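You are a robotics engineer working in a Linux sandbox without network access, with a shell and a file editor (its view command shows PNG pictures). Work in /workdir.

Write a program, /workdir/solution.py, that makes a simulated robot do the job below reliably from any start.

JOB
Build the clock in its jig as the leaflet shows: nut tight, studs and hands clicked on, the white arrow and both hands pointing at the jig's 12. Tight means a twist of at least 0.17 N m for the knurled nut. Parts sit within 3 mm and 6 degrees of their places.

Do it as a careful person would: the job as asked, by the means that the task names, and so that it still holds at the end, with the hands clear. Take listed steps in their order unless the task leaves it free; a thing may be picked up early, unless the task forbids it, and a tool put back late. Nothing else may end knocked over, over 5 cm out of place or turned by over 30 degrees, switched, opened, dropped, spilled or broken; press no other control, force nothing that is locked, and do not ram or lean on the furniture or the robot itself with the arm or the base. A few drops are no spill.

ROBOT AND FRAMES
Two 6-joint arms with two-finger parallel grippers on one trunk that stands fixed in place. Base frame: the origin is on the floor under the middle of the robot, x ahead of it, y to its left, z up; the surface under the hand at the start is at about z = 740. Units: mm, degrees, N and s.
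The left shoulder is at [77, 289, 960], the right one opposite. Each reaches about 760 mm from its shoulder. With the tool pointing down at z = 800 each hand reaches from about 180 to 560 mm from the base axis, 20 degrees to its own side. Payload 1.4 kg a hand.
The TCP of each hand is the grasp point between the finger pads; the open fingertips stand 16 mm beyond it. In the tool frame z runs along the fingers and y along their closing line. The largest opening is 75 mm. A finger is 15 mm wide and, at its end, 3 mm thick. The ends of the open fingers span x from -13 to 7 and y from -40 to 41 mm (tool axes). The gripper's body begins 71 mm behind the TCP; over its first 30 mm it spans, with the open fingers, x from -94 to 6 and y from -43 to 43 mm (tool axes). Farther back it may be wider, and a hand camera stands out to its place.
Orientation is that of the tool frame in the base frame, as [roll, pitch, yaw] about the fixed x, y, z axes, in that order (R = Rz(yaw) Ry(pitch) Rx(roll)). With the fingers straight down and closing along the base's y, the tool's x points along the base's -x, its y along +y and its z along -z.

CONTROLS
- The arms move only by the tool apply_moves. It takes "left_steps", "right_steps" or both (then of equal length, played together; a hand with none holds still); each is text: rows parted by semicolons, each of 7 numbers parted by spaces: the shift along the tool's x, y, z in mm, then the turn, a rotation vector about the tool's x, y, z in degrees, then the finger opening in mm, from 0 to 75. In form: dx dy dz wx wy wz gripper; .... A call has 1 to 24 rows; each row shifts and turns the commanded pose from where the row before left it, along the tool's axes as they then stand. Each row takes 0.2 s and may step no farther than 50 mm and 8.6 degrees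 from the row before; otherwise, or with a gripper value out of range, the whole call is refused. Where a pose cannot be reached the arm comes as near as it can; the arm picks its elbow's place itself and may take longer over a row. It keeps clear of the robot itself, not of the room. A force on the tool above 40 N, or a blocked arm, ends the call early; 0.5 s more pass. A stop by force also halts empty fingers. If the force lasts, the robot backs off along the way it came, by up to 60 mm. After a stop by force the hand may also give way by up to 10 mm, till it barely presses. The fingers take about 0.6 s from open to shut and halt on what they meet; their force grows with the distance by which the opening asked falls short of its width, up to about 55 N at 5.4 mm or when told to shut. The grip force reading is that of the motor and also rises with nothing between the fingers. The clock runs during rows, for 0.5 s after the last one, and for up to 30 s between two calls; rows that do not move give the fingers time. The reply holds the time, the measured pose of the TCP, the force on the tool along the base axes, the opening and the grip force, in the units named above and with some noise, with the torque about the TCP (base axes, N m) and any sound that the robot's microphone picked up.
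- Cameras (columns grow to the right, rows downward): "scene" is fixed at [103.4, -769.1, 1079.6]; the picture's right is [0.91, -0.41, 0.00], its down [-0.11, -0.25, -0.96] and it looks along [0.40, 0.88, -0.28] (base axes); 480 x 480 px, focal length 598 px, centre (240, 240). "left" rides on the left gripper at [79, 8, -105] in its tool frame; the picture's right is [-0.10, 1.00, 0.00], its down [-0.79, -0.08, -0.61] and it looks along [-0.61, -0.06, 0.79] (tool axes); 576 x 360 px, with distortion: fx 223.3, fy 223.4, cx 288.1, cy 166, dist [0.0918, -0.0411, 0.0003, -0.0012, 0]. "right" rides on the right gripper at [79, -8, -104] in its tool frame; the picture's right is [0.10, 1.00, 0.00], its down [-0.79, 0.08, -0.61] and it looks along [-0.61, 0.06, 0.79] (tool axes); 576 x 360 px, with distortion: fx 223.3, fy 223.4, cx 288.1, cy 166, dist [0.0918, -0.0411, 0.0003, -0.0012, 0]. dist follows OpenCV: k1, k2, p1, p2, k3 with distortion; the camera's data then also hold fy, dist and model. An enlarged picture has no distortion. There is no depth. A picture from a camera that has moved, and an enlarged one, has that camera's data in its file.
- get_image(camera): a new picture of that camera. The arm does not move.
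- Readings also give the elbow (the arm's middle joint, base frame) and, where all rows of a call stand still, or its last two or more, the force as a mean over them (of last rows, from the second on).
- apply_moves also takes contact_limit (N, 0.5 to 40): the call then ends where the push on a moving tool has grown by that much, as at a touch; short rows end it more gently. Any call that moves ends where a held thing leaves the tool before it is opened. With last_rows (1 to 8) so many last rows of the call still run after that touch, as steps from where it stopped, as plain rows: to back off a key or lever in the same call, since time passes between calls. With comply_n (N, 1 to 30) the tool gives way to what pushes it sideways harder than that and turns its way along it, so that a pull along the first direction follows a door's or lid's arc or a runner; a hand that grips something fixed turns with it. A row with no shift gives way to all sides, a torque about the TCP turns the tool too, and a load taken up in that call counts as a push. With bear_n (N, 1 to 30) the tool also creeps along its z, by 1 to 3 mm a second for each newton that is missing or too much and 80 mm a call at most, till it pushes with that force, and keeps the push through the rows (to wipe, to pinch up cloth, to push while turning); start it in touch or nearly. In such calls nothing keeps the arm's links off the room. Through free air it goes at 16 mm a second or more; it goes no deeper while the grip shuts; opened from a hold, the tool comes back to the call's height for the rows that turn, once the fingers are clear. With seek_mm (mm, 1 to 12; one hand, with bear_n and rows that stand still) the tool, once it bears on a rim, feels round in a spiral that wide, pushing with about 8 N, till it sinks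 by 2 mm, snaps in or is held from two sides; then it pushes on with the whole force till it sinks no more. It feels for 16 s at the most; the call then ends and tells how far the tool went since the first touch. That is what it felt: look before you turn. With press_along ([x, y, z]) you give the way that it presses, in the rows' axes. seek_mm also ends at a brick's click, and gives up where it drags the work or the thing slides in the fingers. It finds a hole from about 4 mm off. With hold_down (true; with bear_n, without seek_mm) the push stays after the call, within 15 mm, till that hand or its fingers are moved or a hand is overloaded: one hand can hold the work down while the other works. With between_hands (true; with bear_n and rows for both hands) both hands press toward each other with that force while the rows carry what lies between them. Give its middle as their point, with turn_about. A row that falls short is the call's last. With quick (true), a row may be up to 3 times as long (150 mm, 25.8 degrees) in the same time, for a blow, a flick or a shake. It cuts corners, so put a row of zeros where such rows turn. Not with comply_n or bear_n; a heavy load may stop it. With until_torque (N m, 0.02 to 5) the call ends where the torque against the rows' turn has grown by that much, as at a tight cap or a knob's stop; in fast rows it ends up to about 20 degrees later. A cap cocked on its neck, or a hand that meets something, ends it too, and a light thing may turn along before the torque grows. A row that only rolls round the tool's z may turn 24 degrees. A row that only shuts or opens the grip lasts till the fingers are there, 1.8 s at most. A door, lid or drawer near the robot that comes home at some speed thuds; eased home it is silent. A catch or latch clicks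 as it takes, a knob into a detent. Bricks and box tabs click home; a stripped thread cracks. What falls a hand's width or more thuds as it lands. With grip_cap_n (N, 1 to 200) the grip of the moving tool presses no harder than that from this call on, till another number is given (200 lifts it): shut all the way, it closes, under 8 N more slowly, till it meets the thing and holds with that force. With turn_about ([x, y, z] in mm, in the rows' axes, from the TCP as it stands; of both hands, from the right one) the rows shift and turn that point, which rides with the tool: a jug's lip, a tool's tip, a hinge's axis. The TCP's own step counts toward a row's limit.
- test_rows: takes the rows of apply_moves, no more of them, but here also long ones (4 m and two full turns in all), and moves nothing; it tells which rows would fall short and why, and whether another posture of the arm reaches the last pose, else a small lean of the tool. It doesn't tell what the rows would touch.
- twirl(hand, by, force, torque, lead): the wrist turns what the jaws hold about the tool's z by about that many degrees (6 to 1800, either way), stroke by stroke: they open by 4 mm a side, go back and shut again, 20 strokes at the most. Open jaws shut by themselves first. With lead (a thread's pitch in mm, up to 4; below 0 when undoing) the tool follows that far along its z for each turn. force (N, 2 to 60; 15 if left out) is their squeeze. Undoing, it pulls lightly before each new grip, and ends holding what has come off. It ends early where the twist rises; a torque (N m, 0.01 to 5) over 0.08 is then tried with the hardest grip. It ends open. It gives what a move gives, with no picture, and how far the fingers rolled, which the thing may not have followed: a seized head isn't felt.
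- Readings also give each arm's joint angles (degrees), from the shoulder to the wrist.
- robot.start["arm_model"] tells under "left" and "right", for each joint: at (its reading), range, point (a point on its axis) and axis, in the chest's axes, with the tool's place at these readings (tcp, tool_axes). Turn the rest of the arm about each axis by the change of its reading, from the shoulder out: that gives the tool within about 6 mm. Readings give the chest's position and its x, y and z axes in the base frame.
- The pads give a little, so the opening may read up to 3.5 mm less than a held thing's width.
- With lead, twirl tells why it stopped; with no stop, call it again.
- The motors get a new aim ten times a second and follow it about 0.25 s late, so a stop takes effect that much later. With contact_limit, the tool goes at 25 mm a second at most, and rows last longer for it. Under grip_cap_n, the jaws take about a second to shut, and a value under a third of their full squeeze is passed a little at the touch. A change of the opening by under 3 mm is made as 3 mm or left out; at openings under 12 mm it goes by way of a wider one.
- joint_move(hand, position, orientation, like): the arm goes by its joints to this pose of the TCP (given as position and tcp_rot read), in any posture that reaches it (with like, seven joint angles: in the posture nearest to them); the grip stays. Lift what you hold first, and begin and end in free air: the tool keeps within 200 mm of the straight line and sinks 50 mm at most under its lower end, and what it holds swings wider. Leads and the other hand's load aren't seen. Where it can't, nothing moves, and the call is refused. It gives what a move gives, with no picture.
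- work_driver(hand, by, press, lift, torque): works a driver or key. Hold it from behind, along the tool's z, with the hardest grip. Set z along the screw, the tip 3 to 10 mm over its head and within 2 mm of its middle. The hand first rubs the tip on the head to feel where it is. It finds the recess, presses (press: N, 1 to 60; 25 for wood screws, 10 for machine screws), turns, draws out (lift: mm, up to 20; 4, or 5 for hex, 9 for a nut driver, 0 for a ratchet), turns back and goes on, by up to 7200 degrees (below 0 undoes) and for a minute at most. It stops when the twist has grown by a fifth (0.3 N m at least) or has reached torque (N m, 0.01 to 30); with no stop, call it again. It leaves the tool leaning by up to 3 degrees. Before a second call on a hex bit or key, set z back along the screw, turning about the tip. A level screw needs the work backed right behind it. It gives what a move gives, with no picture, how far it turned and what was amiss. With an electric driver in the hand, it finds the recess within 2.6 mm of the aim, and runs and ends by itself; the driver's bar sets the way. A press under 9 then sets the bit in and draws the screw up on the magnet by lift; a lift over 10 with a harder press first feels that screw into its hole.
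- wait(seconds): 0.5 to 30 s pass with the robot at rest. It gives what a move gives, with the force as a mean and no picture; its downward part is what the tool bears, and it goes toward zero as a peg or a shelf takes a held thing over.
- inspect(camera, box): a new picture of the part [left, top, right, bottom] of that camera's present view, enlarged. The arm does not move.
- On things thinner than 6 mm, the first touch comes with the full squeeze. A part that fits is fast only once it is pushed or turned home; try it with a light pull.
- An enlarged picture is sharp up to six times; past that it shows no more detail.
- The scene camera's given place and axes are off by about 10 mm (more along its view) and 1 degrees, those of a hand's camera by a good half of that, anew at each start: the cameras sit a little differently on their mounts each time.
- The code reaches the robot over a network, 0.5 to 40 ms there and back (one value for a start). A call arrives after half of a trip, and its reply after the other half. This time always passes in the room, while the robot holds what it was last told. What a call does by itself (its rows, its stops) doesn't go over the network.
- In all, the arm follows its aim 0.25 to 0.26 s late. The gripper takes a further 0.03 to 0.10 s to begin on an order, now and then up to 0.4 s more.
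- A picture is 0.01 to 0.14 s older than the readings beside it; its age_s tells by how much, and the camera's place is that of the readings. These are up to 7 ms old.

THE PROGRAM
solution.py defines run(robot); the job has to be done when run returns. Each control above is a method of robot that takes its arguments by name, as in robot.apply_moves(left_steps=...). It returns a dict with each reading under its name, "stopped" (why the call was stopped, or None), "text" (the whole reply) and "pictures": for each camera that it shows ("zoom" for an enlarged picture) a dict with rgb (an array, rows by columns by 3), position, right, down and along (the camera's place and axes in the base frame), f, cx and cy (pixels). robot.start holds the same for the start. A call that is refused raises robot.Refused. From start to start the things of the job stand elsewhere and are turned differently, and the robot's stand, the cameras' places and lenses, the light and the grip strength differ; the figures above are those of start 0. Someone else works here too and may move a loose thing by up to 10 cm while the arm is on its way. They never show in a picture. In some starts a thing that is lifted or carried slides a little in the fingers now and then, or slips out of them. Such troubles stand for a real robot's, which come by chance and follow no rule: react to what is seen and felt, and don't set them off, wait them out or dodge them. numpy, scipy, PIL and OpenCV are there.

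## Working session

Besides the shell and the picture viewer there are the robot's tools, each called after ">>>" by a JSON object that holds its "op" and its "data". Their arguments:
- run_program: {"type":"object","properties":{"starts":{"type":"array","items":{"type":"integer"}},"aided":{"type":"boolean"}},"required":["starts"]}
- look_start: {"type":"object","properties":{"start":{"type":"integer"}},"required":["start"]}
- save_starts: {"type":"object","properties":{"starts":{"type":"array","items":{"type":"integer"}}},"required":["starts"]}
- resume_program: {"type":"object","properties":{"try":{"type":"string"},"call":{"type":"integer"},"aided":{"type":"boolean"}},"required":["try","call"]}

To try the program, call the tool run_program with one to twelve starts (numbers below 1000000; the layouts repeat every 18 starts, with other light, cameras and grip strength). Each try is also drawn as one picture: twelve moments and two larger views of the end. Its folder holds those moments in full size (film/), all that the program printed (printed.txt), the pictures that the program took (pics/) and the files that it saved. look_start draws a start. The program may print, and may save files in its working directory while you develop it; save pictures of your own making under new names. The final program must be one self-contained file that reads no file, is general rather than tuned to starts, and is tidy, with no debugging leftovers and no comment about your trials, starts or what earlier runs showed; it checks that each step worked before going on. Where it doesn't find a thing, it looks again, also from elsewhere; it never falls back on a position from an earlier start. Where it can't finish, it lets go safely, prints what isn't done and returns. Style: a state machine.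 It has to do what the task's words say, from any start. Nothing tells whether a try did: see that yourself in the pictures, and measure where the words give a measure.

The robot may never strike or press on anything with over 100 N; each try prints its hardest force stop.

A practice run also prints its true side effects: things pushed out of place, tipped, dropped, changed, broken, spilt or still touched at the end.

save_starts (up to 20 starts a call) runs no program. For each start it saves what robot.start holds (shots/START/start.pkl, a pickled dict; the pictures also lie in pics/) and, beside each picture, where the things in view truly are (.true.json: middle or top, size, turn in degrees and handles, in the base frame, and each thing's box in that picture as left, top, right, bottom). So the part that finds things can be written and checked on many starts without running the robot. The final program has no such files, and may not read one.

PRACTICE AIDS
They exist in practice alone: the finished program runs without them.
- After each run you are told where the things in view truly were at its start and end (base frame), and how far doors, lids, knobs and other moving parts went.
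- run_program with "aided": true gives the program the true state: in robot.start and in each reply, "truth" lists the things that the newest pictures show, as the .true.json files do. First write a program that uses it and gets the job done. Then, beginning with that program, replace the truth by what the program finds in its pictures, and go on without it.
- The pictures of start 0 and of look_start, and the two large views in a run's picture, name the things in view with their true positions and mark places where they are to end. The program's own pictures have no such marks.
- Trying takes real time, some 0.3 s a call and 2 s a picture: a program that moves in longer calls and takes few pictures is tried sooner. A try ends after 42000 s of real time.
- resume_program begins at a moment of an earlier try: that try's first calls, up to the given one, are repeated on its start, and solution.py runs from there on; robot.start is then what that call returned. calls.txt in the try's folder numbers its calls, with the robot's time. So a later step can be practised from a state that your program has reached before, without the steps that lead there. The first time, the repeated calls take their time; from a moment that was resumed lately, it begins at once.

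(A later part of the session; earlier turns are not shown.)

```bash
cd /workdir && cat src/arm.py src/calib.py src/plan.py
```

```text
# ---------------------------------------------------------------- arms

JOINT_RANGE = np.array([[-140, -80, 30, -86, -86, -116], [140, 112, 170, 86, 86, 116]], float)
SPARE = np.array([1.5, 1.5, 6, 1.5, 1.5, 1.5])               # beyond that range, for corrections
STIFFNESS = np.radians([80, 80, 80, 15, 10, 10])            # N m for each degree off the aim
FRICTION = np.array([0.3, 1.1, 0.8, 0.75, 0.5, 0.5])        # degrees by which a joint trails its aim
DITHER = np.array([0.9, 2.4, 2.2, 2.6, 2.0, 1.8])           # a swing that frees each joint
FLEX = np.array([0, 0.04, 0.08, 0.3, 0.6, 0])               # degrees of sag for each N m
PLAY = np.array([0, 0, 0, 0.12, 0.07, 0])
STRIDE = np.array([6, 6, 6, 6, 6, 7.5])                     # degrees in a row, on the way
TUCKED = np.array([12, 92, 70, 0])                          # the middle joints of an arm that is drawn in
SHOULDER = np.eye(6)[1]
TOOL = shift(44, 0, 166.3)
# How far a reading may be off: joint offsets, the camera's mount, the shift and lean of the foot.
ERROR_SPREAD = np.array([1, 1, 1, 3, 3, 3, 5, 5, 5, 0.6, 0.6, 0.6, 8, 8, 8, 0.6, 1])


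def links(joints):
    """The frames of the six joints and of the tool, from the arm's foot."""
    a, b, c, d, e, f = joints
    steps = [rz(a), shift(20) @ ry(b), shift(z=264) @ ry(c), shift(-60, 0, 245) @ ry(d),
             shift(z=74) @ rx(e), rz(f), TOOL]
    return np.array(list(itertools.accumulate(steps, np.matmul)))


def joint_axes(frames):
    return frames[range(6), :3, [2, 1, 1, 1, 0, 2]]


def joints_for(tools, least_elbow=15):
    """The joints that bring the tool to each of these poses, or as near as the stretched arm gets."""
    x, y, z = np.moveaxis(tools[..., :3, 3] - tools[..., :3, :3] @ at(TOOL), -1, 0)
    swing = np.arctan2(y, x)
    first, second, third = np.moveaxis(tools[..., :3, :3], (-2, -1), (0, 1))
    out, across = np.cos(swing) * first + np.sin(swing) * second, np.cos(swing) * second - np.sin(swing) * first
    pitch = np.arctan2(out[2], third[2]) % (2 * np.pi)
    flange = np.cos(pitch) * out - np.sin(pitch) * third
    ahead, above = np.hypot(x, y) - 20 - 74 * np.sin(pitch), z - 74 * np.cos(pitch)
    upper, fore, crook = 264, np.hypot(60, 245), np.arctan2(60, 245)
    bend = np.arccos(np.clip((ahead ** 2 + above ** 2 - upper ** 2 - fore ** 2) / (2 * upper * fore), -1, 1))
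    bend = np.maximum(bend, np.radians(least_elbow) - crook)
    shoulder = np.arctan2(ahead, above) - np.arctan2(fore * np.sin(bend), upper + fore * np.cos(bend))
    return np.degrees(np.stack([swing, shoulder, bend + crook, pitch - shoulder - bend - crook,
                                -np.arcsin(np.clip(across[2], -1, 1)), np.arctan2(-flange[1], flange[0])], axis=-1))


def sag(joints):
    """How far the arm's own weight bends each joint beyond its motor."""
    frames = links(joints)
    places = frames[:, :3, 3]
    masses = np.array([0, 1.4, 1.0, 0.45, 1.1, 0])[:, None]
    middles = (places[:-1] + places[1:]) / 2
    middles[3:5] = places[3:5] + [[50], [70]] * frames[3:5, :3, 2]
    beyond = np.cumsum(np.c_[masses * middles, masses][::-1], axis=0)[::-1]
    levers, axes = beyond[:, :3] - beyond[:, 3:] * places[:6], joint_axes(frames)
    torques = 9.81e-3 * (levers[:, 0] * axes[:, 1] - levers[:, 1] * axes[:, 0])
    return FLEX * torques + PLAY * np.tanh(torques / 0.05)


def room(joints):
    """Degrees left to the nearest end of a joint."""
    return np.minimum(joints - JOINT_RANGE[0], JOINT_RANGE[1] - joints).min(axis=-1)


class Arm:
    """One arm: its readings, the aim of its motors, and the errors found in its readings."""

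    def __init__(self, robot, side):
        self.robot, self.side = robot, side
        self.outward = 1 if side == 'left' else -1
        self.foot = shift(60, 300 * self.outward, 960)
        self.errors, self.load, self.snaps = np.zeros(len(ERROR_SPREAD)), None, 0
        self.take(robot.start)
        self.aim, self.opening, self.bias, self.gain = self.joints, OPEN, np.zeros(6), 0.7
        self.lens = robot.start['pictures'][side]
        self.mount = inverse(self.as_read(self.joints)) @ camera_pose(self.lens)

    def take(self, reply):
        pose = shift(*reply[self.side + '_position'])
        pose[:3, :3] = Rotation.from_euler('xyz', reply[self.side + '_tcp_rot'], degrees=True).as_matrix()
        self.joints = joints_for(inverse(self.foot) @ pose)
        self.gap = reply[self.side + '_finger_gap']
        self.force = np.array(reply.get(self.side + '_mean force', reply[self.side + '_wrist_force']))
        self.torque = np.array(reply[self.side + '_wrist_torque'])
        self.listen(reply)

    def listen(self, reply):
        """Counts the parts that are heard to snap in, less those that pop out again."""
        self.snaps += reply.get('text', '').count('snap') - reply.get('text', '').count('pop')
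        return reply

    def as_read(self, joints):
        return self.foot @ links(joints)[-1]

    def true_foot(self):
        return self.foot @ from_step([*self.errors[12:], 0])

    def true_mount(self):
        return self.mount @ from_step(self.errors[6:12])

    def pose(self, joints=None):
        """Where the tool truly is at these readings."""
        joints = self.joints if joints is None else joints
        return self.true_foot() @ links(joints + self.errors[:6] + sag(joints))[-1]

    def camera(self, joints=None):
        return self.pose(joints) @ self.true_mount()

    def solve_roughly(self, poses):
        elbow = JOINT_RANGE[0, 2] - SPARE[2] + self.errors[2]
        return joints_for(inverse(self.true_foot()) @ poses, elbow) - self.errors[:6]

    def solve(self, pose):
        """The readings at which the tool truly has this pose."""
        joints = self.solve_roughly(pose)
        return joints - sag(joints)

    def look(self, point=None, width=None, masked=True):
        """A picture of about that many mm round the point; without a point, the whole view."""
        size = np.array(self.lens['rgb'].shape[1::-1], float)
        middle = half = size / 2
        if point is not None:
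            local = apply(inverse(self.camera()), point)
            flat = local[:2] / max(local[2], 10)
            square = min(flat @ flat, 1.5)
            flat *= 1 + self.lens['dist'][0] * square + self.lens['dist'][1] * square ** 2
            half = size / 2 * np.clip(self.lens['f'] * width / max(local[2], 10) / size[1], 1 / 6, 1)
            middle = np.clip(self.lens['f'] * flat + [self.lens['cx'], self.lens['cy']], half, size - half)
        box = [round(float(edge)) for edge in (*(middle - half), *(middle + half))]
        picture = self.listen(self.robot.inspect(camera=self.side, box=box))['pictures']['zoom']
        self.joints = joints_for(inverse(self.foot) @ camera_pose(picture) @ inverse(self.mount))
        view = View(self, picture)
        if masked:
            view.cover(gripper(round(self.gap)), view.tool, 2 + view.focal / 300)
        return view

    def rows(self, path):
        """The rows that take the aim through these joints."""
        rows, start = [], self.aim
        for end in path:
            for count in itertools.count(1 + int(np.abs(end - start).max() / 8)):
                poses = [self.as_read(joints) for joints in np.linspace(start, end, count + 1)]
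                steps = np.array([to_step(inverse(a) @ b) for a, b in zip(poses, poses[1:])])
                if (np.linalg.norm(steps.reshape(-1, 2, 3), axis=2) < [40, 8]).all():
                    break
            rows += [' '.join(f'{value:.4f}' for value in (*step, self.opening)) for step in steps]
            start = end
        return rows

    def send(self, path, **options):
        path = np.clip(path, JOINT_RANGE[0] - SPARE, JOINT_RANGE[1] + SPARE)
        rows = self.rows(path)
        for first in range(0, len(rows), 24):
            steps = {self.side + '_steps': '; '.join(rows[first:first + 24])}
            reply = self.robot.apply_moves(**steps, **options)
            self.take(reply)
            if reply['stopped'] or 'out of reach' in reply['text']:
                self.anchor()
                raise Trouble(f"the {self.side} arm was stopped: {reply['stopped'] or 'out of reach'}")
        self.aim = np.array(path[-1])

    def anchor(self):
        """Sets the aim of the motors to where the arm is, so that it is known again."""
        self.aim = self.joints
        pose = self.as_read(self.aim)
        angles = Rotation.from_matrix(pose[:3, :3]).as_euler('xyz', degrees=True)
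        try:
            self.take(self.robot.joint_move(hand=self.side, position=at(pose).tolist(), orientation=angles.tolist()))
        except self.robot.Refused:
            pass

    def jacobian(self, joints):
        """The shift of the fingertips for each degree of each joint."""
        frames = links(joints + self.errors[:6])
        return np.radians(np.cross(joint_axes(frames), apply(frames[-1], [0, 0, 16]) - frames[:6, :3, 3]))

    def lean(self, joints, force):
        """How far the aim must lie beyond the joints for the fingertips to push with this force."""
        return np.degrees(self.jacobian(joints)) @ force / 1000 / STIFFNESS

    def swing(self, joints):
        """A swing of all joints beyond their friction that hardly moves the fingertips."""
        signs = np.array([(1, *rest) for rest in itertools.product(BOTH, repeat=5)])
        shifts = signs * (DITHER - FRICTION) @ self.jacobian(joints)
        return DITHER * signs[np.linalg.norm(shifts, axis=1).argmin()]

    def set_opening(self, opening, **options):
        self.opening = float(np.clip(opening, 0, OPEN))
        self.send([self.aim] * 3, **options)

    def relax(self):
        """Stops pushing."""
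        self.send([self.joints + self.bias])

    def way(self, pose, floor, tuck):
        """A path to the pose that keeps the gripper above the floor and draws the arm in by a share."""
        goal = self.solve(pose)
        path = []
        for share in np.linspace(0, 1, 2 + int(np.abs((goal - self.aim) / STRIDE).max() + 6 * tuck)):
            joints = self.aim + share * (goal - self.aim)
            joints[1:5] += tuck * np.sin(np.pi * share) * (TUCKED - joints[1:5])
            between = self.pose(joints)
            short = floor - lowest(between, gripper(OPEN).corners)
            path.append(self.solve(raised(between, short)) if short > 0 else joints)
        return path + [goal]

    def travel(self, path):
        self.send(path + path[-1:])
        self.anchor()
        self.bias, self.gain = np.zeros(6), 0.7

    def glide(self, pose, step=10):
        """Goes along a straight line, by that many mm a row."""
        start = self.pose(self.aim - self.bias)
        whole = to_step(inverse(start) @ pose)
        shares = np.linspace(0, 1, 2 + int(np.linalg.norm(whole) / step))[1:]
        self.send([self.solve(start @ from_step(share * whole)) + self.bias for share in shares])

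    def learn(self, pose):
        """Takes a share of this miss into the bias; the share shrinks as the misses average out."""
        self.bias = self.bias + self.gain * np.clip(self.solve(pose) - self.joints, -2.5, 2.5)
        self.gain = max(0.3, self.gain / (1 + self.gain))

    def settle(self, pose, force=(0, 0, 0), swings=9):
        """Goes straight to a near pose in fading swings, which leave each joint amid its friction."""
        start, goal = self.aim, self.solve(pose) + self.bias
        swing = self.swing(goal)
        goal = goal + self.lean(goal, force)
        lead = int(np.linalg.norm(to_step(inverse(self.as_read(start)) @ self.as_read(goal))) / 6)
        self.send([start + (goal - start) * min(1, (i + lead + 1) / (lead + 1))
                   + swing * (-1) ** i * min(1, 1 - i / swings) for i in range(-lead, swings + 1)])

    def reach(self, pose, level=1.0, upright=1.5, tries=4):
        """Settles at the pose till the readings agree with it within these distances."""
        for _ in range(tries):
            self.settle(pose)
            self.learn(pose)
            miss = apply(self.pose(), TIP[0]) - apply(pose, TIP[0])
            if np.hypot(*miss[:2]) < level and abs(miss[2]) < upright:
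                break

    def arc_over(self, pose, height):
        """The pose that high over this one from which the shoulder alone lowers the tool into it."""
        joints = self.solve(pose)
        return self.pose(joints + SHOULDER * height / self.jacobian(joints)[1, 2])

    def lower(self, height):
        """Sinks to that height, or onto what is in the way, while all joints but the shoulder stick."""
        turn = (height - self.pose()[2, 3]) / self.jacobian(self.joints)[1, 2]
        turn += (self.joints + self.bias + FRICTION - self.aim)[1]
        self.send([self.aim + SHOULDER * part for part in np.linspace(0, turn, 2 + int(abs(turn) / 0.5))[1:]])

    def stir(self, pose, down, side, turns=3):
        """Pushes down at the pose while a fading push goes round and round it."""
        goal = self.solve(pose) + self.bias
        swing, count = self.swing(goal), 7 * turns
        self.send([goal + self.lean(goal, apply(rz(360 / 7 * i), [side * (1 - (i / count) ** 2), 0, -down]))
                   + 0.6 * swing * (-1) ** i * (i < count) for i in range(count + 1)])


# ---------------------------------------------------------------- calibration

Sighting = collections.namedtuple('Sighting', 'arm joints landmark seen weight')


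class Calibration:
    """Finds the errors of both arms, and the places of the landmarks, from pictures of them."""

    def __init__(self, arms):
        self.arms, self.sightings = arms, []

    def add(self, view, landmark, match):
        """A sighting of a landmark, or else of the fingers."""
        lever = np.eye(6)
        lever[:3, 3:] = np.radians(np.cross(np.eye(3), at(match.pose) - at(view.eye))).T
        wobble = np.diag(np.square([0.3] * 3 + [0.1] * 3)) * (1 if landmark else 0.01)
        doubt = np.linalg.inv(match.information + 1e-4 * np.eye(6)) + lever @ wobble @ lever.T
        weight = np.linalg.cholesky(np.linalg.inv(doubt)).T @ np.kron(np.eye(2), match.pose[:3, :3])
        self.sightings.append(Sighting(view.arm, view.joints, landmark, inverse(view.eye) @ match.pose, weight))
        self.solve()

    def misfit(self, sighting):
        arm = sighting.arm
        place = inverse(arm.pose(sighting.joints)) @ sighting.landmark.pose if sighting.landmark else SAME
        return sighting.weight @ to_step(inverse(arm.true_mount() @ sighting.seen) @ place)

    def solve(self):
        places = {s.landmark: s.landmark.pose for s in self.sightings if s.landmark}
        split = len(self.arms) * len(ERROR_SPREAD)

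        def residuals(values):
            for arm, errors in zip(self.arms, np.split(values[:split], len(self.arms))):
                arm.errors = errors.copy()
            for landmark, (x, y, yaw) in zip(places, values[split:].reshape(-1, 3)):
                landmark.pose = places[landmark] @ shift(x, y) @ rz(yaw)
            return np.concatenate([arm.errors / ERROR_SPREAD for arm in self.arms]
                                  + [self.misfit(sighting) for sighting in self.sightings])

        values = np.concatenate([arm.errors for arm in self.arms] + [np.zeros(3 * len(places))])
        now = residuals(values)
        rates = np.array([residuals(values + step) - now for step in 0.01 * np.eye(len(values))]).T / 0.01
        trust = np.ones(len(now))
        for _ in range(8):
            values = values - np.linalg.lstsq(rates * trust[:, None], now * trust, rcond=None)[0]
            now = residuals(values)
            trust[split:] = np.repeat((1 + np.square(now[split:]).reshape(-1, 6).sum(axis=1) / 30) ** -0.5, 6)

    def agreeing(self, arm):
        return sum(s.arm is arm and np.linalg.norm(self.misfit(s)) < 9 for s in self.sightings)


# ---------------------------------------------------------------- grasps and routes

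# Where a part can be left: on a flat top, or else in a hole or on the shaft of its base.
Rest = collections.namedtuple('Rest', 'pose base')
Grasp = collections.namedtuple('Grasp', 'arm rest pose')
HOVER = 35.0


def pinch(point, heading, tilt):
    """The tool's pose when its fingertips reach down to the point."""
    pose = shift(*point) @ pointing(heading, tilt) @ shift(-np.interp(tilt, [-33, 0, 50], [-4, 1.5, 7]), 0, -16)
    return raised(pose, point[2] - lowest(pose, TIP))


def cheapest_chain(source, target, cost, goals, allowed):
    """A* over the edges from node 0 to a goal; the costly test of an edge is made only when it is used."""
    to_go = np.full(max(source.max(), target.max(), *goals) + 1, np.inf)
    to_go[goals] = 0
    for _ in range(10):
        np.minimum.at(to_go, source, cost + to_go[target])
    queue, done = [(0, 0, 0, [])], set()
    while queue:
        _, spent, node, chain = heapq.heappop(queue)
        if node not in done and (not chain or allowed(chain[-1])):
            if node in goals:
                return chain
            done.add(node)
            for edge in np.flatnonzero(source == node):
                if to_go[target[edge]] < np.inf:
                    total = spent + cost[edge]
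                    heapq.heappush(queue, (total + 1.02 * to_go[target[edge]], total, target[edge], chain + [edge]))
    return []


class Planner:
    """Plans how a part gets to a seat: which arm takes it how, and where it is laid down for a new grasp."""

    TWISTS, TILTS = np.mgrid[0:360:10, -40:61:5].reshape(2, -1)
    PINCHES = np.array([pinch((0, 0, 0), *way) for way in zip(TWISTS, TILTS)])

    def __init__(self, cell):
        self.cell, self.mishaps = cell, []

    def clearings(self, part):
        """A few flat, empty places between the things on the table."""
        cell = self.cell
        corners = np.vstack([apply(thing.pose, thing.shape.corners) for thing in (cell.tray, cell.jig, cell.stand)])
        bounds = ConvexHull(corners[:, :2]).equations
        grid = np.mgrid[260:560:15, -330:480:15, 0:1].reshape(3, -1).T.astype(float)
        around = np.vstack([circle(share * (0.5 * part.shape.radius + 21), 0, corners=16) for share in (0.3, 0.65, 1)])
        points = (grid[:, None] + around).reshape(-1, 3)
        heights = cell.support(points)
        points[:, 2] = heights + 4
        empty = (points[:, :2] @ bounds[:, :2].T + bounds[:, 2]).max(axis=1) < 0
        for thing in cell.things:
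            if thing is not part and (thing is cell.leaflet or isinstance(thing, Part)):
                near = apart(points.T, at(thing.pose)) < 2 * thing.shape.radius + 15
                empty[near] &= thing.distance(points[near]) > 15
        heights, chosen = heights.reshape(len(grid), -1), []
        grid[:, 2] = heights[:, 0]
        flat = (np.ptp(heights, axis=1) < 1) & (grid[:, 2] < TABLE + BOARD_TOP + 1)
        for spot in sorted(grid[flat & empty.reshape(len(grid), -1).all(axis=1)], key=lambda s: apart(s, (370, 20))):
            if len(chosen) < 6 and all(apart(spot, other) > 75 for other in chosen):
                chosen.append(spot)
        return chosen

    def relays(self, part):
        kind, tray, rests = part.kind, self.cell.tray, []
        stances = [rz(yaw) @ shift(-kind.shape.middle[0]) for yaw in range(0, 360, 30 if kind.pointed else 360)]
        if kind in STUDS:
            others = [thing for thing in self.cell.things if isinstance(thing, Part) and thing is not part]
            rests = [Rest(tray.pose @ hole, tray) for hole in RACK_HOLES
                     if all(apart(at(tray.pose @ hole), other.middle()) > 25 for other in others)]
            stances = [shift(z=kind.width / 2) @ rz(yaw) @ ry(90) for yaw in range(0, 360, 30)]
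        return rests + [Rest(shift(*spot) @ stance, None) for spot in self.clearings(part) for stance in stances]

    def options(self, kind, arm, rest):
        """The grasps of this arm that reach the rest, as rows of twist, tilt against the part, hold and cost."""
        yaw, lean = kind.stance(rest.pose)
        poses = shift(*apply(rest.pose, [0, 0, kind.low])) @ rz(yaw) @ self.PINCHES
        joints = arm.solve_roughly(poses)
        space = np.minimum(room(joints), room(arm.solve_roughly(raised(poses, HOVER + kind.entry / 2))) + 2)
        tilts = wrap(self.TILTS + np.where(self.TWISTS == 180, -lean, lean))
        askew = (self.TWISTS % 180 > 0) & (lean % 180 > 0)
        cost = np.interp(self.TILTS, [-40, -25, -10, 10, 25, 35, 45, 60], [4.5, 2, 1.3, 1, 1.2, 1.6, 2.3, 4.8])
        cost += np.maximum(14 - space, 0) / 8 + (joints[:, 4] / 70) ** 2 + (joints[:, 5] / 250) ** 2
        cost += askew * (0.5 + (self.TWISTS % 90 > 0))
        if kind.pointed and kind.snaps:     # the camera has to see the blade beside the fingers
            cost += np.interp(np.abs(wrap(self.TWISTS)), [0, 10, 40, 60, 140], [0.4, 1.5, 1.5, 0.3, 0])
        for mishap in self.mishaps:
            if apart(at(mishap), at(rest.pose)) < 35:
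                cost += 1.5 * np.exp(-np.square(poses - mishap)[:, :3, :3].sum(axis=(1, 2)) / 0.3)
        if rest.base:                       # a low camera hardly sees where the hole is
            cost += np.maximum(self.TILTS - 35, 0) / 4
        holds = (36 * (arm is self.cell.right) + (askew | kind.pointed) * self.TWISTS // 10) * 72 + tilts // 5 % 72
        return np.c_[self.TWISTS, tilts, holds, cost][space > 2.5]

    def tool_pose(self, kind, rest, twist, tilt):
        yaw, lean = kind.stance(rest.pose)
        floor = lowest(rest.pose, kind.shape.corners)
        if kind.low < 0 and not rest.base:  # a ring on a narrow block is taken deeper
            floor -= 8 * (np.median(self.cell.support(at(rest.pose) + circle(16, 0))) < floor - 5)
        pose = rest.pose @ pinch((0, 0, kind.low - (lean == 90)), twist, tilt)
        if lean == 180 or (lean and (twist % 180 or abs(tilt) > 80)):
            own_tilt = wrap(tilt + (lean if twist == 180 else -lean))
            pose = pinch(apply(rest.pose, kind.middle + UP), yaw + twist, own_tilt)
        sunk = floor - lowest(pose, TIP)
        return raised(pose, sunk) if sunk > 0 or lean >= 90 or (lean and twist % 180) else pose

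    def roomy(self, part, grasp):
        heights_and_gaps = [(2.5, part.kind.opening), (HOVER, part.kind.opening), (2.5, part.kind.width)]
        return all(self.cell.free(grasp.arm, raised(grasp.pose, height), gap, 0.5, [part])
                   for height, gap in heights_and_gaps + [(4.5, part.kind.opening + 4)])

    def route(self, part, goals):
        """The grasps that bring the part to one of the goals: by turns one takes it and one leaves it."""
        kind, arms = part.kind, self.cell.arms
        rests = [Rest(part.pose, None)] + goals + self.relays(part)
        tables = {(r, a): self.options(kind, arm, rest) for r, rest in enumerate(rests) for a, arm in enumerate(arms)}
        table = np.vstack([np.c_[np.tile(key, (len(rows), 1)), rows] for key, rows in tables.items()])
        (places, sides, twists, tilts, holds), costs = table[:, :5].astype(int).T, table[:, 5]
        options = np.arange(len(table))
        edges = [(places, len(rests) + holds, costs, options)]
        for slack in range(-20, 21, 5) if len(kind.leans) > 1 else (0, 10):  # at a relay it may be let go aslant
            fits = places > (len(goals) if slack else 0)
            slanted = holds - holds % 72 + (holds + slack // 5) % 72
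            edges.append([row[fits] for row in (len(rests) + slanted, places, costs + (slack / 10) ** 2, options)])
        source, target, cost, option = map(np.concatenate, zip(*edges))

        @functools.lru_cache(maxsize=None)
        def grasp(i):
            rest = rests[places[i]]
            found = Grasp(arms[sides[i]], rest, self.tool_pose(kind, rest, twists[i], tilts[i]))
            return found if self.roomy(part, found) else None

        chain = cheapest_chain(source, target, cost, list(range(1, len(goals) + 1)), lambda edge: grasp(option[edge]))
        return [grasp(option[edge]) for edge in chain]
```

```bash
cd /workdir && cat src/parts.py src/grip.py
```

```text
# ---------------------------------------------------------------- loose parts

@dataclasses.dataclass(eq=False)
class Kind:
    name: str
    shape: Shape
    colour: tuple           # in Lab
    width: float            # between the fingers
    low: float              # height of the fingertips above its underside
    squeeze: float
    entry: float            # how far above its seat it first meets the hole or the shaft
    home: float             # how far above its seat it is surely in
    proud: float            # how far above its seat it may be left
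    count: int = 1
    leans: tuple = (0,)     # the ways in which it can lie
    pointed: bool = False   # it has a 12 of its own
    snaps: bool = False

    @property
    def body(self):
        return self.shape.solids[0].corners

    @property
    def middle(self):
        return (self.body.min(axis=0) + self.body.max(axis=0)) / 2

    @property
    def foot(self):
        return self.shape.corners[:, 2].min() * UP

    @property
    def slides(self):
        """Whether it slides down the shaft by itself."""
        return not (self.snaps or self.pointed)

    @property
    def opening(self):
        return self.width + 14

    def stances(self):
        """Its poses on a flat top, with the middle of its body over the origin."""
        poses = [rz(yaw) @ ry(lean) @ shift(*-self.middle) for lean in self.leans
                 for yaw in range(0, 360, 8 if self.pointed else 20 if lean % 180 else 360)]
        return [raised(pose, -lowest(pose, self.shape.corners)) for pose in poses]

    def stance(self, pose):
        """The yaw and the lean of a part, taken as one of its ways of lying if that is near."""
        lean = min(self.leans, key=lambda lean: abs(lean - lean_of(pose)))
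        if abs(lean - lean_of(pose)) > 12 and not self.pointed:
            lean = 5 * round(lean_of(pose) / 5)
        return bearing(pose[:, 2]) if lean % 180 else bearing(pose[:, 1]) - 90, lean

    def lying(self, pose, yaw, lean):
        """The pose with this yaw and lean that keeps the middle of the body where it is."""
        return shift(*apply(pose, self.middle)) @ rz(yaw) @ ry(lean) @ shift(*-self.middle)

    def merit(self, match):
        return match.evidence * match.score * (0.75 if self.stance(match.pose)[1] % 90 else 1)

    def is_home(self, step):
        return step is not None and step[2] < self.proud and np.hypot(*step[3:5]) < 3.5

    def has_colour(self, tint, leeway=1.0):
        chroma, wanted = np.hypot(*tint[1:]), np.hypot(*self.colour[1:])
        if wanted < 20:
            return chroma < 17 * leeway and abs(tint[0] - self.colour[0]) < 50 * leeway
        return chroma > 0.45 * wanted / leeway and abs(bearing(tint[1:]) - bearing(self.colour[1:])) < 22 * leeway


WHITE, BRASS = (100, 0, 2), (80, 0, 54)
MOVEMENTS = Kind('movement', MOVEMENT, (15, 0, -2), 8, 23, 50, NEST_TOP - PLATE_TOP, 4.5, 3, pointed=True)
GASKETS = Kind('gasket', GASKET, (50, 0, -8), 26.5, -3, 18, 40, 16, 3)
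WASHERS = Kind('washer', WASHER, BRASS, 24, -3.5, 20, 30, 8, 3)
NUTS = Kind('nut', NUT, WHITE, 21.5, 2.5, 40, 22, 3, 6.5, leans=(0, 90))
QUARTER_STUDS = Kind('quarter stud', QUARTER_STUD, BRASS, 16, 3, 40, PEG, 3.5, 0.7, 4, (0, 40, 90, 180), snaps=True)
HOUR_STUDS = Kind('hour stud', HOUR_STUD, WHITE, 12, 3, 40, PEG, 3.5, 0.7, 8, (0, 50, 90, 180), snaps=True)
HOUR_HANDS = Kind('hour hand', HOUR_HAND, (68, 30, 46), 15, 3, 40, 16, 5, 0.7, pointed=True, snaps=True)
MINUTE_HANDS = Kind('minute hand', MINUTE_HAND, (92, -22, 68), 15, 3, 40, 7, 4.5, 0.7, pointed=True, snaps=True)
STUDS, HANDS = (QUARTER_STUDS, HOUR_STUDS), (HOUR_HANDS, MINUTE_HANDS)
KINDS = (MOVEMENTS, *HANDS, GASKETS, WASHERS, NUTS, *STUDS)


class Part(Thing):
    def __init__(self, kind, match):
        super().__init__(kind.name, kind.shape, match.pose)
        self.kind, self.score, self.seated = kind, match.score, False

    def middle(self):
        return apply(self.pose, self.kind.middle)


class Finder:
    """Finds the loose parts, and tells how each one lies."""

    def __init__(self, cell):
        self.cell = cell
        self.sides = collections.deque([(0, -10), (50, 5), (-50, 5)])

    def parts(self, kind):
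        return [thing for thing in self.cell.things if thing.shape is kind.shape]

    def guesses(self, kind, spot):
        cell = self.cell
        poses = [shift(*spot[:2], cell.support([spot])[0]) @ stance for stance in kind.stances()]
        holes = [cell.tray.pose @ hole for hole in RACK_HOLES] + [cell.face.pose @ hole for hole in FACE_HOLES]
        for hole in holes:
            if kind in STUDS and apart(at(hole), spot) < 9:
                poses[0] = shift(*spot[:2], hole[2, 3])
        return poses

    def recognise(self, arm, kind, spot, radius, part=None):
        """The best fit of a part of this kind near the spot, if it is good enough."""
        guesses = ([part.pose] if part else []) + self.guesses(kind, spot)
        view = self.cell.look(arm, kind.shape, guesses[0], radius + 8 + 30 * kind.pointed, part)
        spread = [4, 4, 5, 8, 8, 6] if kind is MOVEMENTS else [4, 4, 1, 0.3, 0.3, 6]
        step = max(1.1, radius / 13)
        starts = scan(view, kind.shape, guesses, radius, step, 5, SAME)
        for guess in (*guesses[:2], guesses[-1]):
            starts += scan(view, kind.shape, [guess], radius, step, 1, SAME)
        match = max((fit(view, kind.shape, start, spread) for start in starts + guesses[:1]), key=kind.merit)
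        if kind is not MOVEMENTS and 0.3 < match.score < 0.75:
            match = max(match, *self.slanted(view, kind, match.pose), key=kind.merit)
        if kind is MOVEMENTS:
            pose = fit(view, kind.shape, match.pose, spread, (20, 15, 10, 7, 5, 3)).pose
            match = fit(view, kind.shape, view.facing(pose, LETTERING, 90, SPINDLE)[0], spread)
        return match if self.credible(view, kind, match, 0.4 if part else 0.7) else None

    @staticmethod
    def slanted(view, kind, pose):
        """Fits near this pose at any slant, as the part may be propped up on something."""
        leans = [] if kind.pointed else range(20, min(max(kind.leans) + 50, 180), 20)
        guesses = [pose] + [kind.lying(pose, yaw, lean) for lean in leans for yaw in range(0, 360, 20)]
        for start in [pose] + scan(view, kind.shape, guesses, 4, 0.8, 4, SAME):
            free = fit(view, kind.shape, start, [4, 4, 2, 25, 25, 10], (10, 10, 7, 7, 5, 3)).pose
            yield fit(view, kind.shape, kind.lying(free, *kind.stance(free)), [4, 4, 1, 0.3, 0.3, 6])

    @staticmethod
    def credible(view, kind, match, seen):
        odd = 0.12 * (kind.stance(match.pose)[1] % 90 > 0)
        return (match.score > (0.57 if kind.pointed else 0.47) + odd and match.weakest > 0.28 + odd and match.seen > seen
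                and kind.has_colour(view.tint(apply(match.pose, kind.body))))

    def vacant(self, point, margin):
        return all(thing.distance([point])[0] > (margin if isinstance(thing, Part) else -1)
                   for thing in self.cell.things)

    def examine(self, arm, part):
        """Looks closely where the part was last seen, steeply if it lay on its side; forgets it if it is gone."""
        for turn, tilt in ((0, -10 if part.kind.stance(part.pose)[1] % 180 else 10), (50 * arm.outward, 15)):
            self.cell.face_toward(arm, part.middle(), 210, turn + self.sides[0][0] / 2, tilt)
            if match := self.recognise(arm, part.kind, part.middle(), 18, part):
                part.pose = match.pose
                break
        if not match or sum(apart(other.middle(), part.middle()) < 8 for other in self.parts(part.kind)) > 1:
            self.cell.things.remove(part)
        return part in self.cell.things

    def comb(self, arm, point, kinds):
        """Takes a closer look at each spot round the point that has the colour of a missing part."""
        view = arm.look(point, 250)
        view.cover(LEAFLET, self.cell.leaflet.pose, 8)
        for kind in kinds:
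            size, height = np.ptp(kind.body[:, 0]) / 2, kind.middle[2] + 3
            for pixel in view.blobs(kind.colour, (size + 2) * view.scale(point))[:16]:
                ray = np.array([view.ground(pixel, TABLE + height + rise) for rise in range(50, -1, -1)])
                spot = ray[np.argmax(self.cell.support(ray) > ray[:, 2] - height - 0.5)]
                if (len(self.parts(kind)) < kind.count + 2 * (kind in STUDS) and self.vacant(spot, 4)
                        and spot[0] > 130 and kind.has_colour(view.tint(spot + circle(0.7 * size, 0)), 1.15)):
                    match = self.recognise(arm, kind, spot, 4 + 0.7 * kind.shape.radius)
                    if match and self.vacant(Part(kind, match).middle(), 3):
                        self.cell.things.append(Part(kind, match))

    def search(self, kinds, near, enough, most=30):
        """Combs the table patch by patch, outward from the given point, till there are enough parts."""
        cell, (turn, tilt) = self.cell, self.sides[0]
        self.sides.rotate()
        patches = [apply(cell.tray.pose, [x, y, 0]) for x in (-45, 160) for y in range(-180, 800, 200)]
        patches += [apply(cell.tray.pose, [310, y, 0]) for y in (-180, 20)]
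        patches = [[*near[:2], TABLE]] + [patch for patch in patches if apart(patch, near) > 50]
        for point in np.array(sorted(patches, key=lambda patch: apart(patch, near))[:most]):
            if not enough():
                arm = cell.nearer(point)
                cell.face_toward(arm, point, 330, turn - bearing(point - at(arm.foot)) / 2, tilt)
                self.comb(arm, point, kinds)


# ---------------------------------------------------------------- taking and leaving a part

class Lost(Trouble):
    """The part is no longer between the fingers."""


class Grip:
    """One arm's hold on one part, from picking it up to letting it go."""

    def __init__(self, cell, part, grasp):
        self.cell, self.arm, self.part, self.kind = cell, grasp.arm, part, part.kind
        self.planned = self.taken = self.held = inverse(grasp.pose) @ grasp.rest.pose
        self.askew, self.snaps = abs(self.planned[1, 2]) > 0.1, self.arm.snaps

    def snapped(self):
        return self.arm.snaps > self.snaps

    def look(self, guess, radius, spread, slide, yaws=(0,)):
        axes = guess @ rz(bearing((inverse(guess) @ self.arm.pose())[:, 1]) - 90)
        view = self.cell.look(self.arm, self.kind.shape, guess, radius + 6, self.part)
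        return locate(view, self.kind.shape, [guess @ rz(yaw) for yaw in yaws], radius, spread, 3, slide, axes)

    def holding(self):
        return -4 - 4 * self.askew < self.arm.gap - self.kind.width < 2 + 6 * self.askew

    def watch(self, radius=6):
        """Sees how the part sits between the fingers."""
        if not self.holding():
            raise Lost(f'the {self.kind.name} is not between the fingers')
        guess = self.arm.pose() @ (self.taken if radius > 3 else self.held)
        yaws = (0, -5, 5, -10, 10, -15, 15) if self.kind.pointed else (0,)
        match = self.look(guess, radius, [2, 0.5, 2, 0.5, 3, 8 * self.kind.pointed + 0.1], self.arm.camera(), yaws)
        self.part.pose = match.pose if match.score > 0.4 and match.seen > 0.15 else guess
        self.held = inverse(self.arm.pose()) @ self.part.pose

    def follow(self, pose, radius):
        """Sees where the part lies now, and shifts the pose of the tool along with it."""
        match = self.look(self.part.pose, radius, [radius / 2, radius / 2, 1, 0.3, 0.3, 1], SAME)
        if match.score < 0.4 or match.weakest < 0.15:
            raise Trouble(f'the {self.kind.name} has moved')
        moved = shift(*at(match.pose) - at(self.part.pose))
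        self.part.pose = moved @ self.part.pose
        return moved @ pose

    def pick(self):
        arm, part, kind = self.arm, self.part, self.kind
        pose = part.pose @ inverse(self.planned)
        to_floor = abs(lowest(pose, TIP) - lowest(part.pose, kind.shape.corners)) < 1
        arm.opening = kind.opening
        self.cell.go(arm, raised(pose, HOVER))
        arm.reach(raised(pose, 22), tries=1)
        pose = self.follow(pose, 8)
        for _ in range(3):
            arm.reach(arm.arc_over(pose, 6 * to_floor), 1.5, 3 if to_floor else 1.5, 3)
            before, pose = pose, self.follow(pose, 4)
            if np.linalg.norm(at(pose) - at(before)) < 2:
                break
        if to_floor:
            arm.lower(pose[2, 3] - 3)
        arm.set_opening(0, grip_cap_n=kind.squeeze)
        if not self.holding():
            raise Lost(f'the fingers missed the {kind.name}')
        self.held = self.taken = shift(*(at(inverse(arm.pose()) @ part.pose) - at(self.planned)) * [1, 0, 1]) @ self.planned
        arm.load = part
        arm.glide(raised(pose, HOVER), 7)

    def placing(self, grasp, place):
        """The tool's pose that puts the part, as it is now held, to this place: upright if the arm allows."""
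        for share in (1, 0.75) if self.kind.pointed and grasp.rest.base else (1, 0.6, 0.3, 0):
            pose = grasp.pose @ from_step(share * to_step(self.planned @ inverse(self.held)))
            pose = shift(*apply(place, self.kind.foot) - apply(pose @ self.held, self.kind.foot)) @ pose
            sunk = lowest(place, self.kind.body) - min(lowest(pose @ self.held, self.kind.body), lowest(pose, TIP))
            pose = raised(pose, 0 if grasp.rest.base else sunk)
            if share == 0 or all(self.cell.free(self.arm, raised(pose, height), self.arm.gap, 0)
                                 for height in (2.5, self.kind.entry + 12)):
                return pose
        raise Trouble(f'the {self.kind.name} has turned too far between the fingers')

    def lay(self, grasp):
        """Sets the part down on a flat top."""
        self.cell.go(self.arm, raised(grasp.pose, HOVER))
        self.watch()
        pose = self.placing(grasp, grasp.rest.pose)
        self.arm.reach(self.arm.arc_over(pose, 8), 2, 3, 2)
        self.arm.lower(pose[2, 3] - 2)

    def work_in(self, goal):
        """Wiggles the part down as far as it goes; returns how far it is left above its seat."""
        arm, before = self.arm, np.inf
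        height = arm.pose()[2, 3] - goal[2, 3]
        while height < before - 2.5:
            before = height
            arm.settle(raised(goal, max(height - 8, -3)), swings=6)
            if arm.pose()[2, 3] - goal[2, 3] > max(before - 2.5, self.kind.home - 1.5):
                arm.stir(raised(goal, before - 1), 3, 3)
            height = arm.pose()[2, 3] - goal[2, 3]
            if height < self.kind.home:
                return 0
        return height

    def feel_in(self, goal, base, place):
        """Stirs a part that has landed near its hole or pin; tells whether it is then seen to be on."""
        arm, kind = self.arm, self.kind
        stirs, side, near = (1, 2.5, 5) if kind in STUDS else (4, 1.2, 2.3)
        for left in range(stirs, -1, -1):
            self.watch(2)
            seen = inverse(self.cell.refit(arm, base) @ place) @ self.part.pose
            off = np.hypot(*apply(seen, kind.foot)[:2])
            if self.snapped() or off < min(3, 1.6 * (kind.home - seen[2, 3])):
                return self.snapped() or not kind.pointed or abs(yaw_of(seen)) < 2.5
            if off > near or not left:
                return False
            arm.stir(raised(goal, max(arm.pose()[2, 3] - goal[2, 3], 3)), 2.7, side)

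    def play(self, face):
        """How far the tip of the shaft is seen to lean off the middle of the face."""
        guess = face @ shift(z=PLATE_TOP - POST_TOP - 1)
        view = self.cell.look(self.arm, SPINDLE, guess, 0, self.cell.jig.mounted[0])
        match = locate(view, SPINDLE, [guess], 2.5, [1, 1, 0.5, 0.1, 0.1, 0.1])
        return shift(*at(inverse(guess) @ match.pose)[:2]) if match.score > 0.5 and match.seen > 0.15 else SAME

    def insert(self, grasp):
        """Brings the part into its hole or onto the shaft, by eye and then by feel."""
        arm, kind, base = self.arm, self.kind, grasp.rest.base
        middle = inverse(base.pose) @ grasp.rest.pose
        self.cell.go(arm, raised(grasp.pose, kind.entry + 25))
        goal, lead = grasp.pose, 4 * kind.slides
        for _ in range(9):
            arm.reach(raised(goal, kind.entry + 11 + 3 * (kind in HANDS)), tries=1)
            self.watch()
            frame = self.cell.refit(arm, base)
            place = self.play(frame) @ middle if kind in HANDS else middle
            goal = self.placing(grasp, frame @ place)
            arm.reach(arm.arc_over(raised(goal, kind.entry - lead), 7 + lead), 0.8, 3, 2)
            if kind.snaps:
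                arm.lower(goal[2, 3] + kind.entry - (7 if kind in STUDS else 5))
                if self.feel_in(goal, base, place):
                    return goal
            else:
                arm.lower(goal[2, 3] + kind.entry - 3 - lead)
                if self.work_in(goal) <= (kind.entry - 5) * kind.slides:
                    return goal
            arm.glide(raised(arm.pose(), goal[2, 3] + kind.entry + 8 - arm.pose()[2, 3]), 5)
        raise Trouble(f'the {kind.name} does not find its place on the {base.name}')

    def press(self, goal, most):
        """Pushes ever harder till the part is heard to snap."""
        for force in range(7, most + 1, 4):
            if not self.snapped():
                self.arm.settle(goal, (0, 0, -force), 3)
        self.arm.glide(goal)

    def release(self):
        arm = self.arm
        arm.relax()
        if arm.load:
            self.part.pose, arm.load = arm.pose() @ self.held, None
        arm.set_opening(self.kind.opening)

    def let_go(self):
        self.release()
        self.arm.glide(raised(self.arm.pose(), HOVER), 7)

    def press_again(self, goal):
        """Takes hold of a part that is in place but was not heard to snap, and presses it home."""
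        self.arm.reach(raised(goal, 2))
        self.arm.set_opening(0, grip_cap_n=self.kind.squeeze)
        if self.holding():
            self.press(goal, 31)
        self.let_go()

    def unhook(self, goal):
        """Lifts a ring that hangs on the shoulder of the thread and lets it slide down anew."""
        arm, shoulder = self.arm, raised(goal, self.kind.entry + THREAD_TOP - PIN_TOP)
        arm.reach(raised(shoulder, -5))
        arm.set_opening(0, grip_cap_n=self.kind.squeeze)
        found = self.holding()
        if found:
            arm.settle(raised(shoulder, 6))
        self.let_go()
        return found


class Fitter:
    """Brings loose parts to their seats, one grasp at a time, and looks at the outcome of each."""

    def __init__(self, cell):
        self.cell, self.finder, self.planner = cell, Finder(cell), Planner(cell)

    def loose(self, kind):
        return [part for part in self.finder.parts(kind) if not part.seated]

    def look_for(self, kind, near, most=30):
        count = len(self.loose(kind))
        self.finder.search([kind], near, lambda: len(self.loose(kind)) > count, most)

    def misfit(self, arm, part, base, place):
        """How the part lies against its place on the base, as a step; None if it is not seen there."""
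        guess = self.cell.refit(arm, base) @ place
        view = self.cell.look(arm, part.shape, guess, 12, part)
        play = 1.5 if part.kind.pointed else 0.1
        match = best_of(fit(view, part.shape, raised(guess, height) @ rz(yaw), [play, play, 2, play, play, 4])
                        for height in (0, 2, -2, 4) for yaw in ((0, -5, 5) if part.kind.pointed else (0,)))
        return to_step(inverse(guess) @ match.pose) if match.score > 0.4 else None

    def seat(self, grip, leave):
        """Puts the held part into its seat, lets go, and looks whether it is home."""
        arm, part, kind, base = grip.arm, grip.part, grip.kind, leave.rest.base
        place = inverse(base.pose) @ leave.rest.pose
        goal = grip.insert(leave)
        if kind.snaps:
            grip.press(goal, 23)
        grip.let_go()
        for attempt in range(3 if kind.snaps else 7):
            step = self.misfit(arm, part, base, place)
            if grip.snapped() if kind.snaps and attempt < 2 else kind.is_home(step):
                part.pose, part.seated = base.pose @ place, True
                return base.mounted.append(part)
            if kind.snaps and step is not None and attempt < 2:
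                grip.press_again(goal)
            elif not (kind.slides and grip.unhook(goal)):
                break

    def press_home(self, part, base):
        """Presses once more on a part that is in its seat."""
        for grasp in self.planner.route(part, [Rest(part.pose, base)])[-1:]:
            grasp.arm.opening = part.kind.opening
            self.cell.go(grasp.arm, raised(grasp.pose, HOVER))
            place = inverse(base.pose) @ grasp.pose
            Grip(self.cell, part, grasp).press_again(self.cell.refit(grasp.arm, base) @ place)

    def transfer(self, part, take, leave):
        """One grasp: takes the part from where it lies and leaves it at the next rest."""
        grip = Grip(self.cell, part, take)
        try:
            grip.pick()
            if leave.rest.base is None:
                grip.lay(leave)
            elif leave.rest.base is self.cell.tray:
                grip.insert(leave)
            else:
                return self.seat(grip, leave)
        except Trouble as trouble:
            print(f'Trying again: {trouble}.')
            self.planner.mishaps.append(leave.pose if take.arm.load else take.pose)
            if take.arm.load and grip.holding():
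                take.arm.glide(raised(take.arm.pose(), HOVER), 7)
                grip.lay(take)
            if isinstance(trouble, Displaced):
                raise
        grip.let_go()

    def choose(self, kind, near):
        """The most promising loose part of this kind."""
        if not self.loose(kind):
            self.look_for(kind, near)
        if not self.loose(kind):
            raise Trouble(f'no loose {kind.name} is to be seen')
        return max(self.loose(kind), key=lambda part: part.score - lean_of(part.pose) / 300)

    def next_grasp(self, part, goals):
        """Plans the next grasp, and looks closely whether the part lies as the plan takes it to."""
        for _ in range(3):
            route, expected = self.planner.route(part, goals), part.pose
            if not self.finder.examine(route[0].arm if route else self.cell.nearer(part.middle()), part):
                return []
            if alike(part.kind, part.pose, expected):
                break
        return self.planner.route(part, goals)[:2]

    def install(self, kind, base, places):
        """Seats one part of this kind at one of the places on the base, and returns it."""
        part = self.choose(kind, at(self.cell.tray.pose))
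        for _ in range(14):
            grasps = self.next_grasp(part, [Rest(base.pose @ place, base) for place in places])
            if grasps:
                self.transfer(part, *grasps)
                if part.seated:
                    return part
            else:
                part.score -= 0.5
                self.look_for(kind, part.middle(), 0 if part in self.cell.things else 3)
                part = self.choose(kind, part.middle())
        raise Trouble(f'no grasp brings a {kind.name} to its place')


def alike(kind, pose, other):
    """Whether two sightings of a part agree on how it lies."""
    return np.abs(pose - other)[:3, [0, 2] if kind.pointed else [2]].max() < 0.3
```

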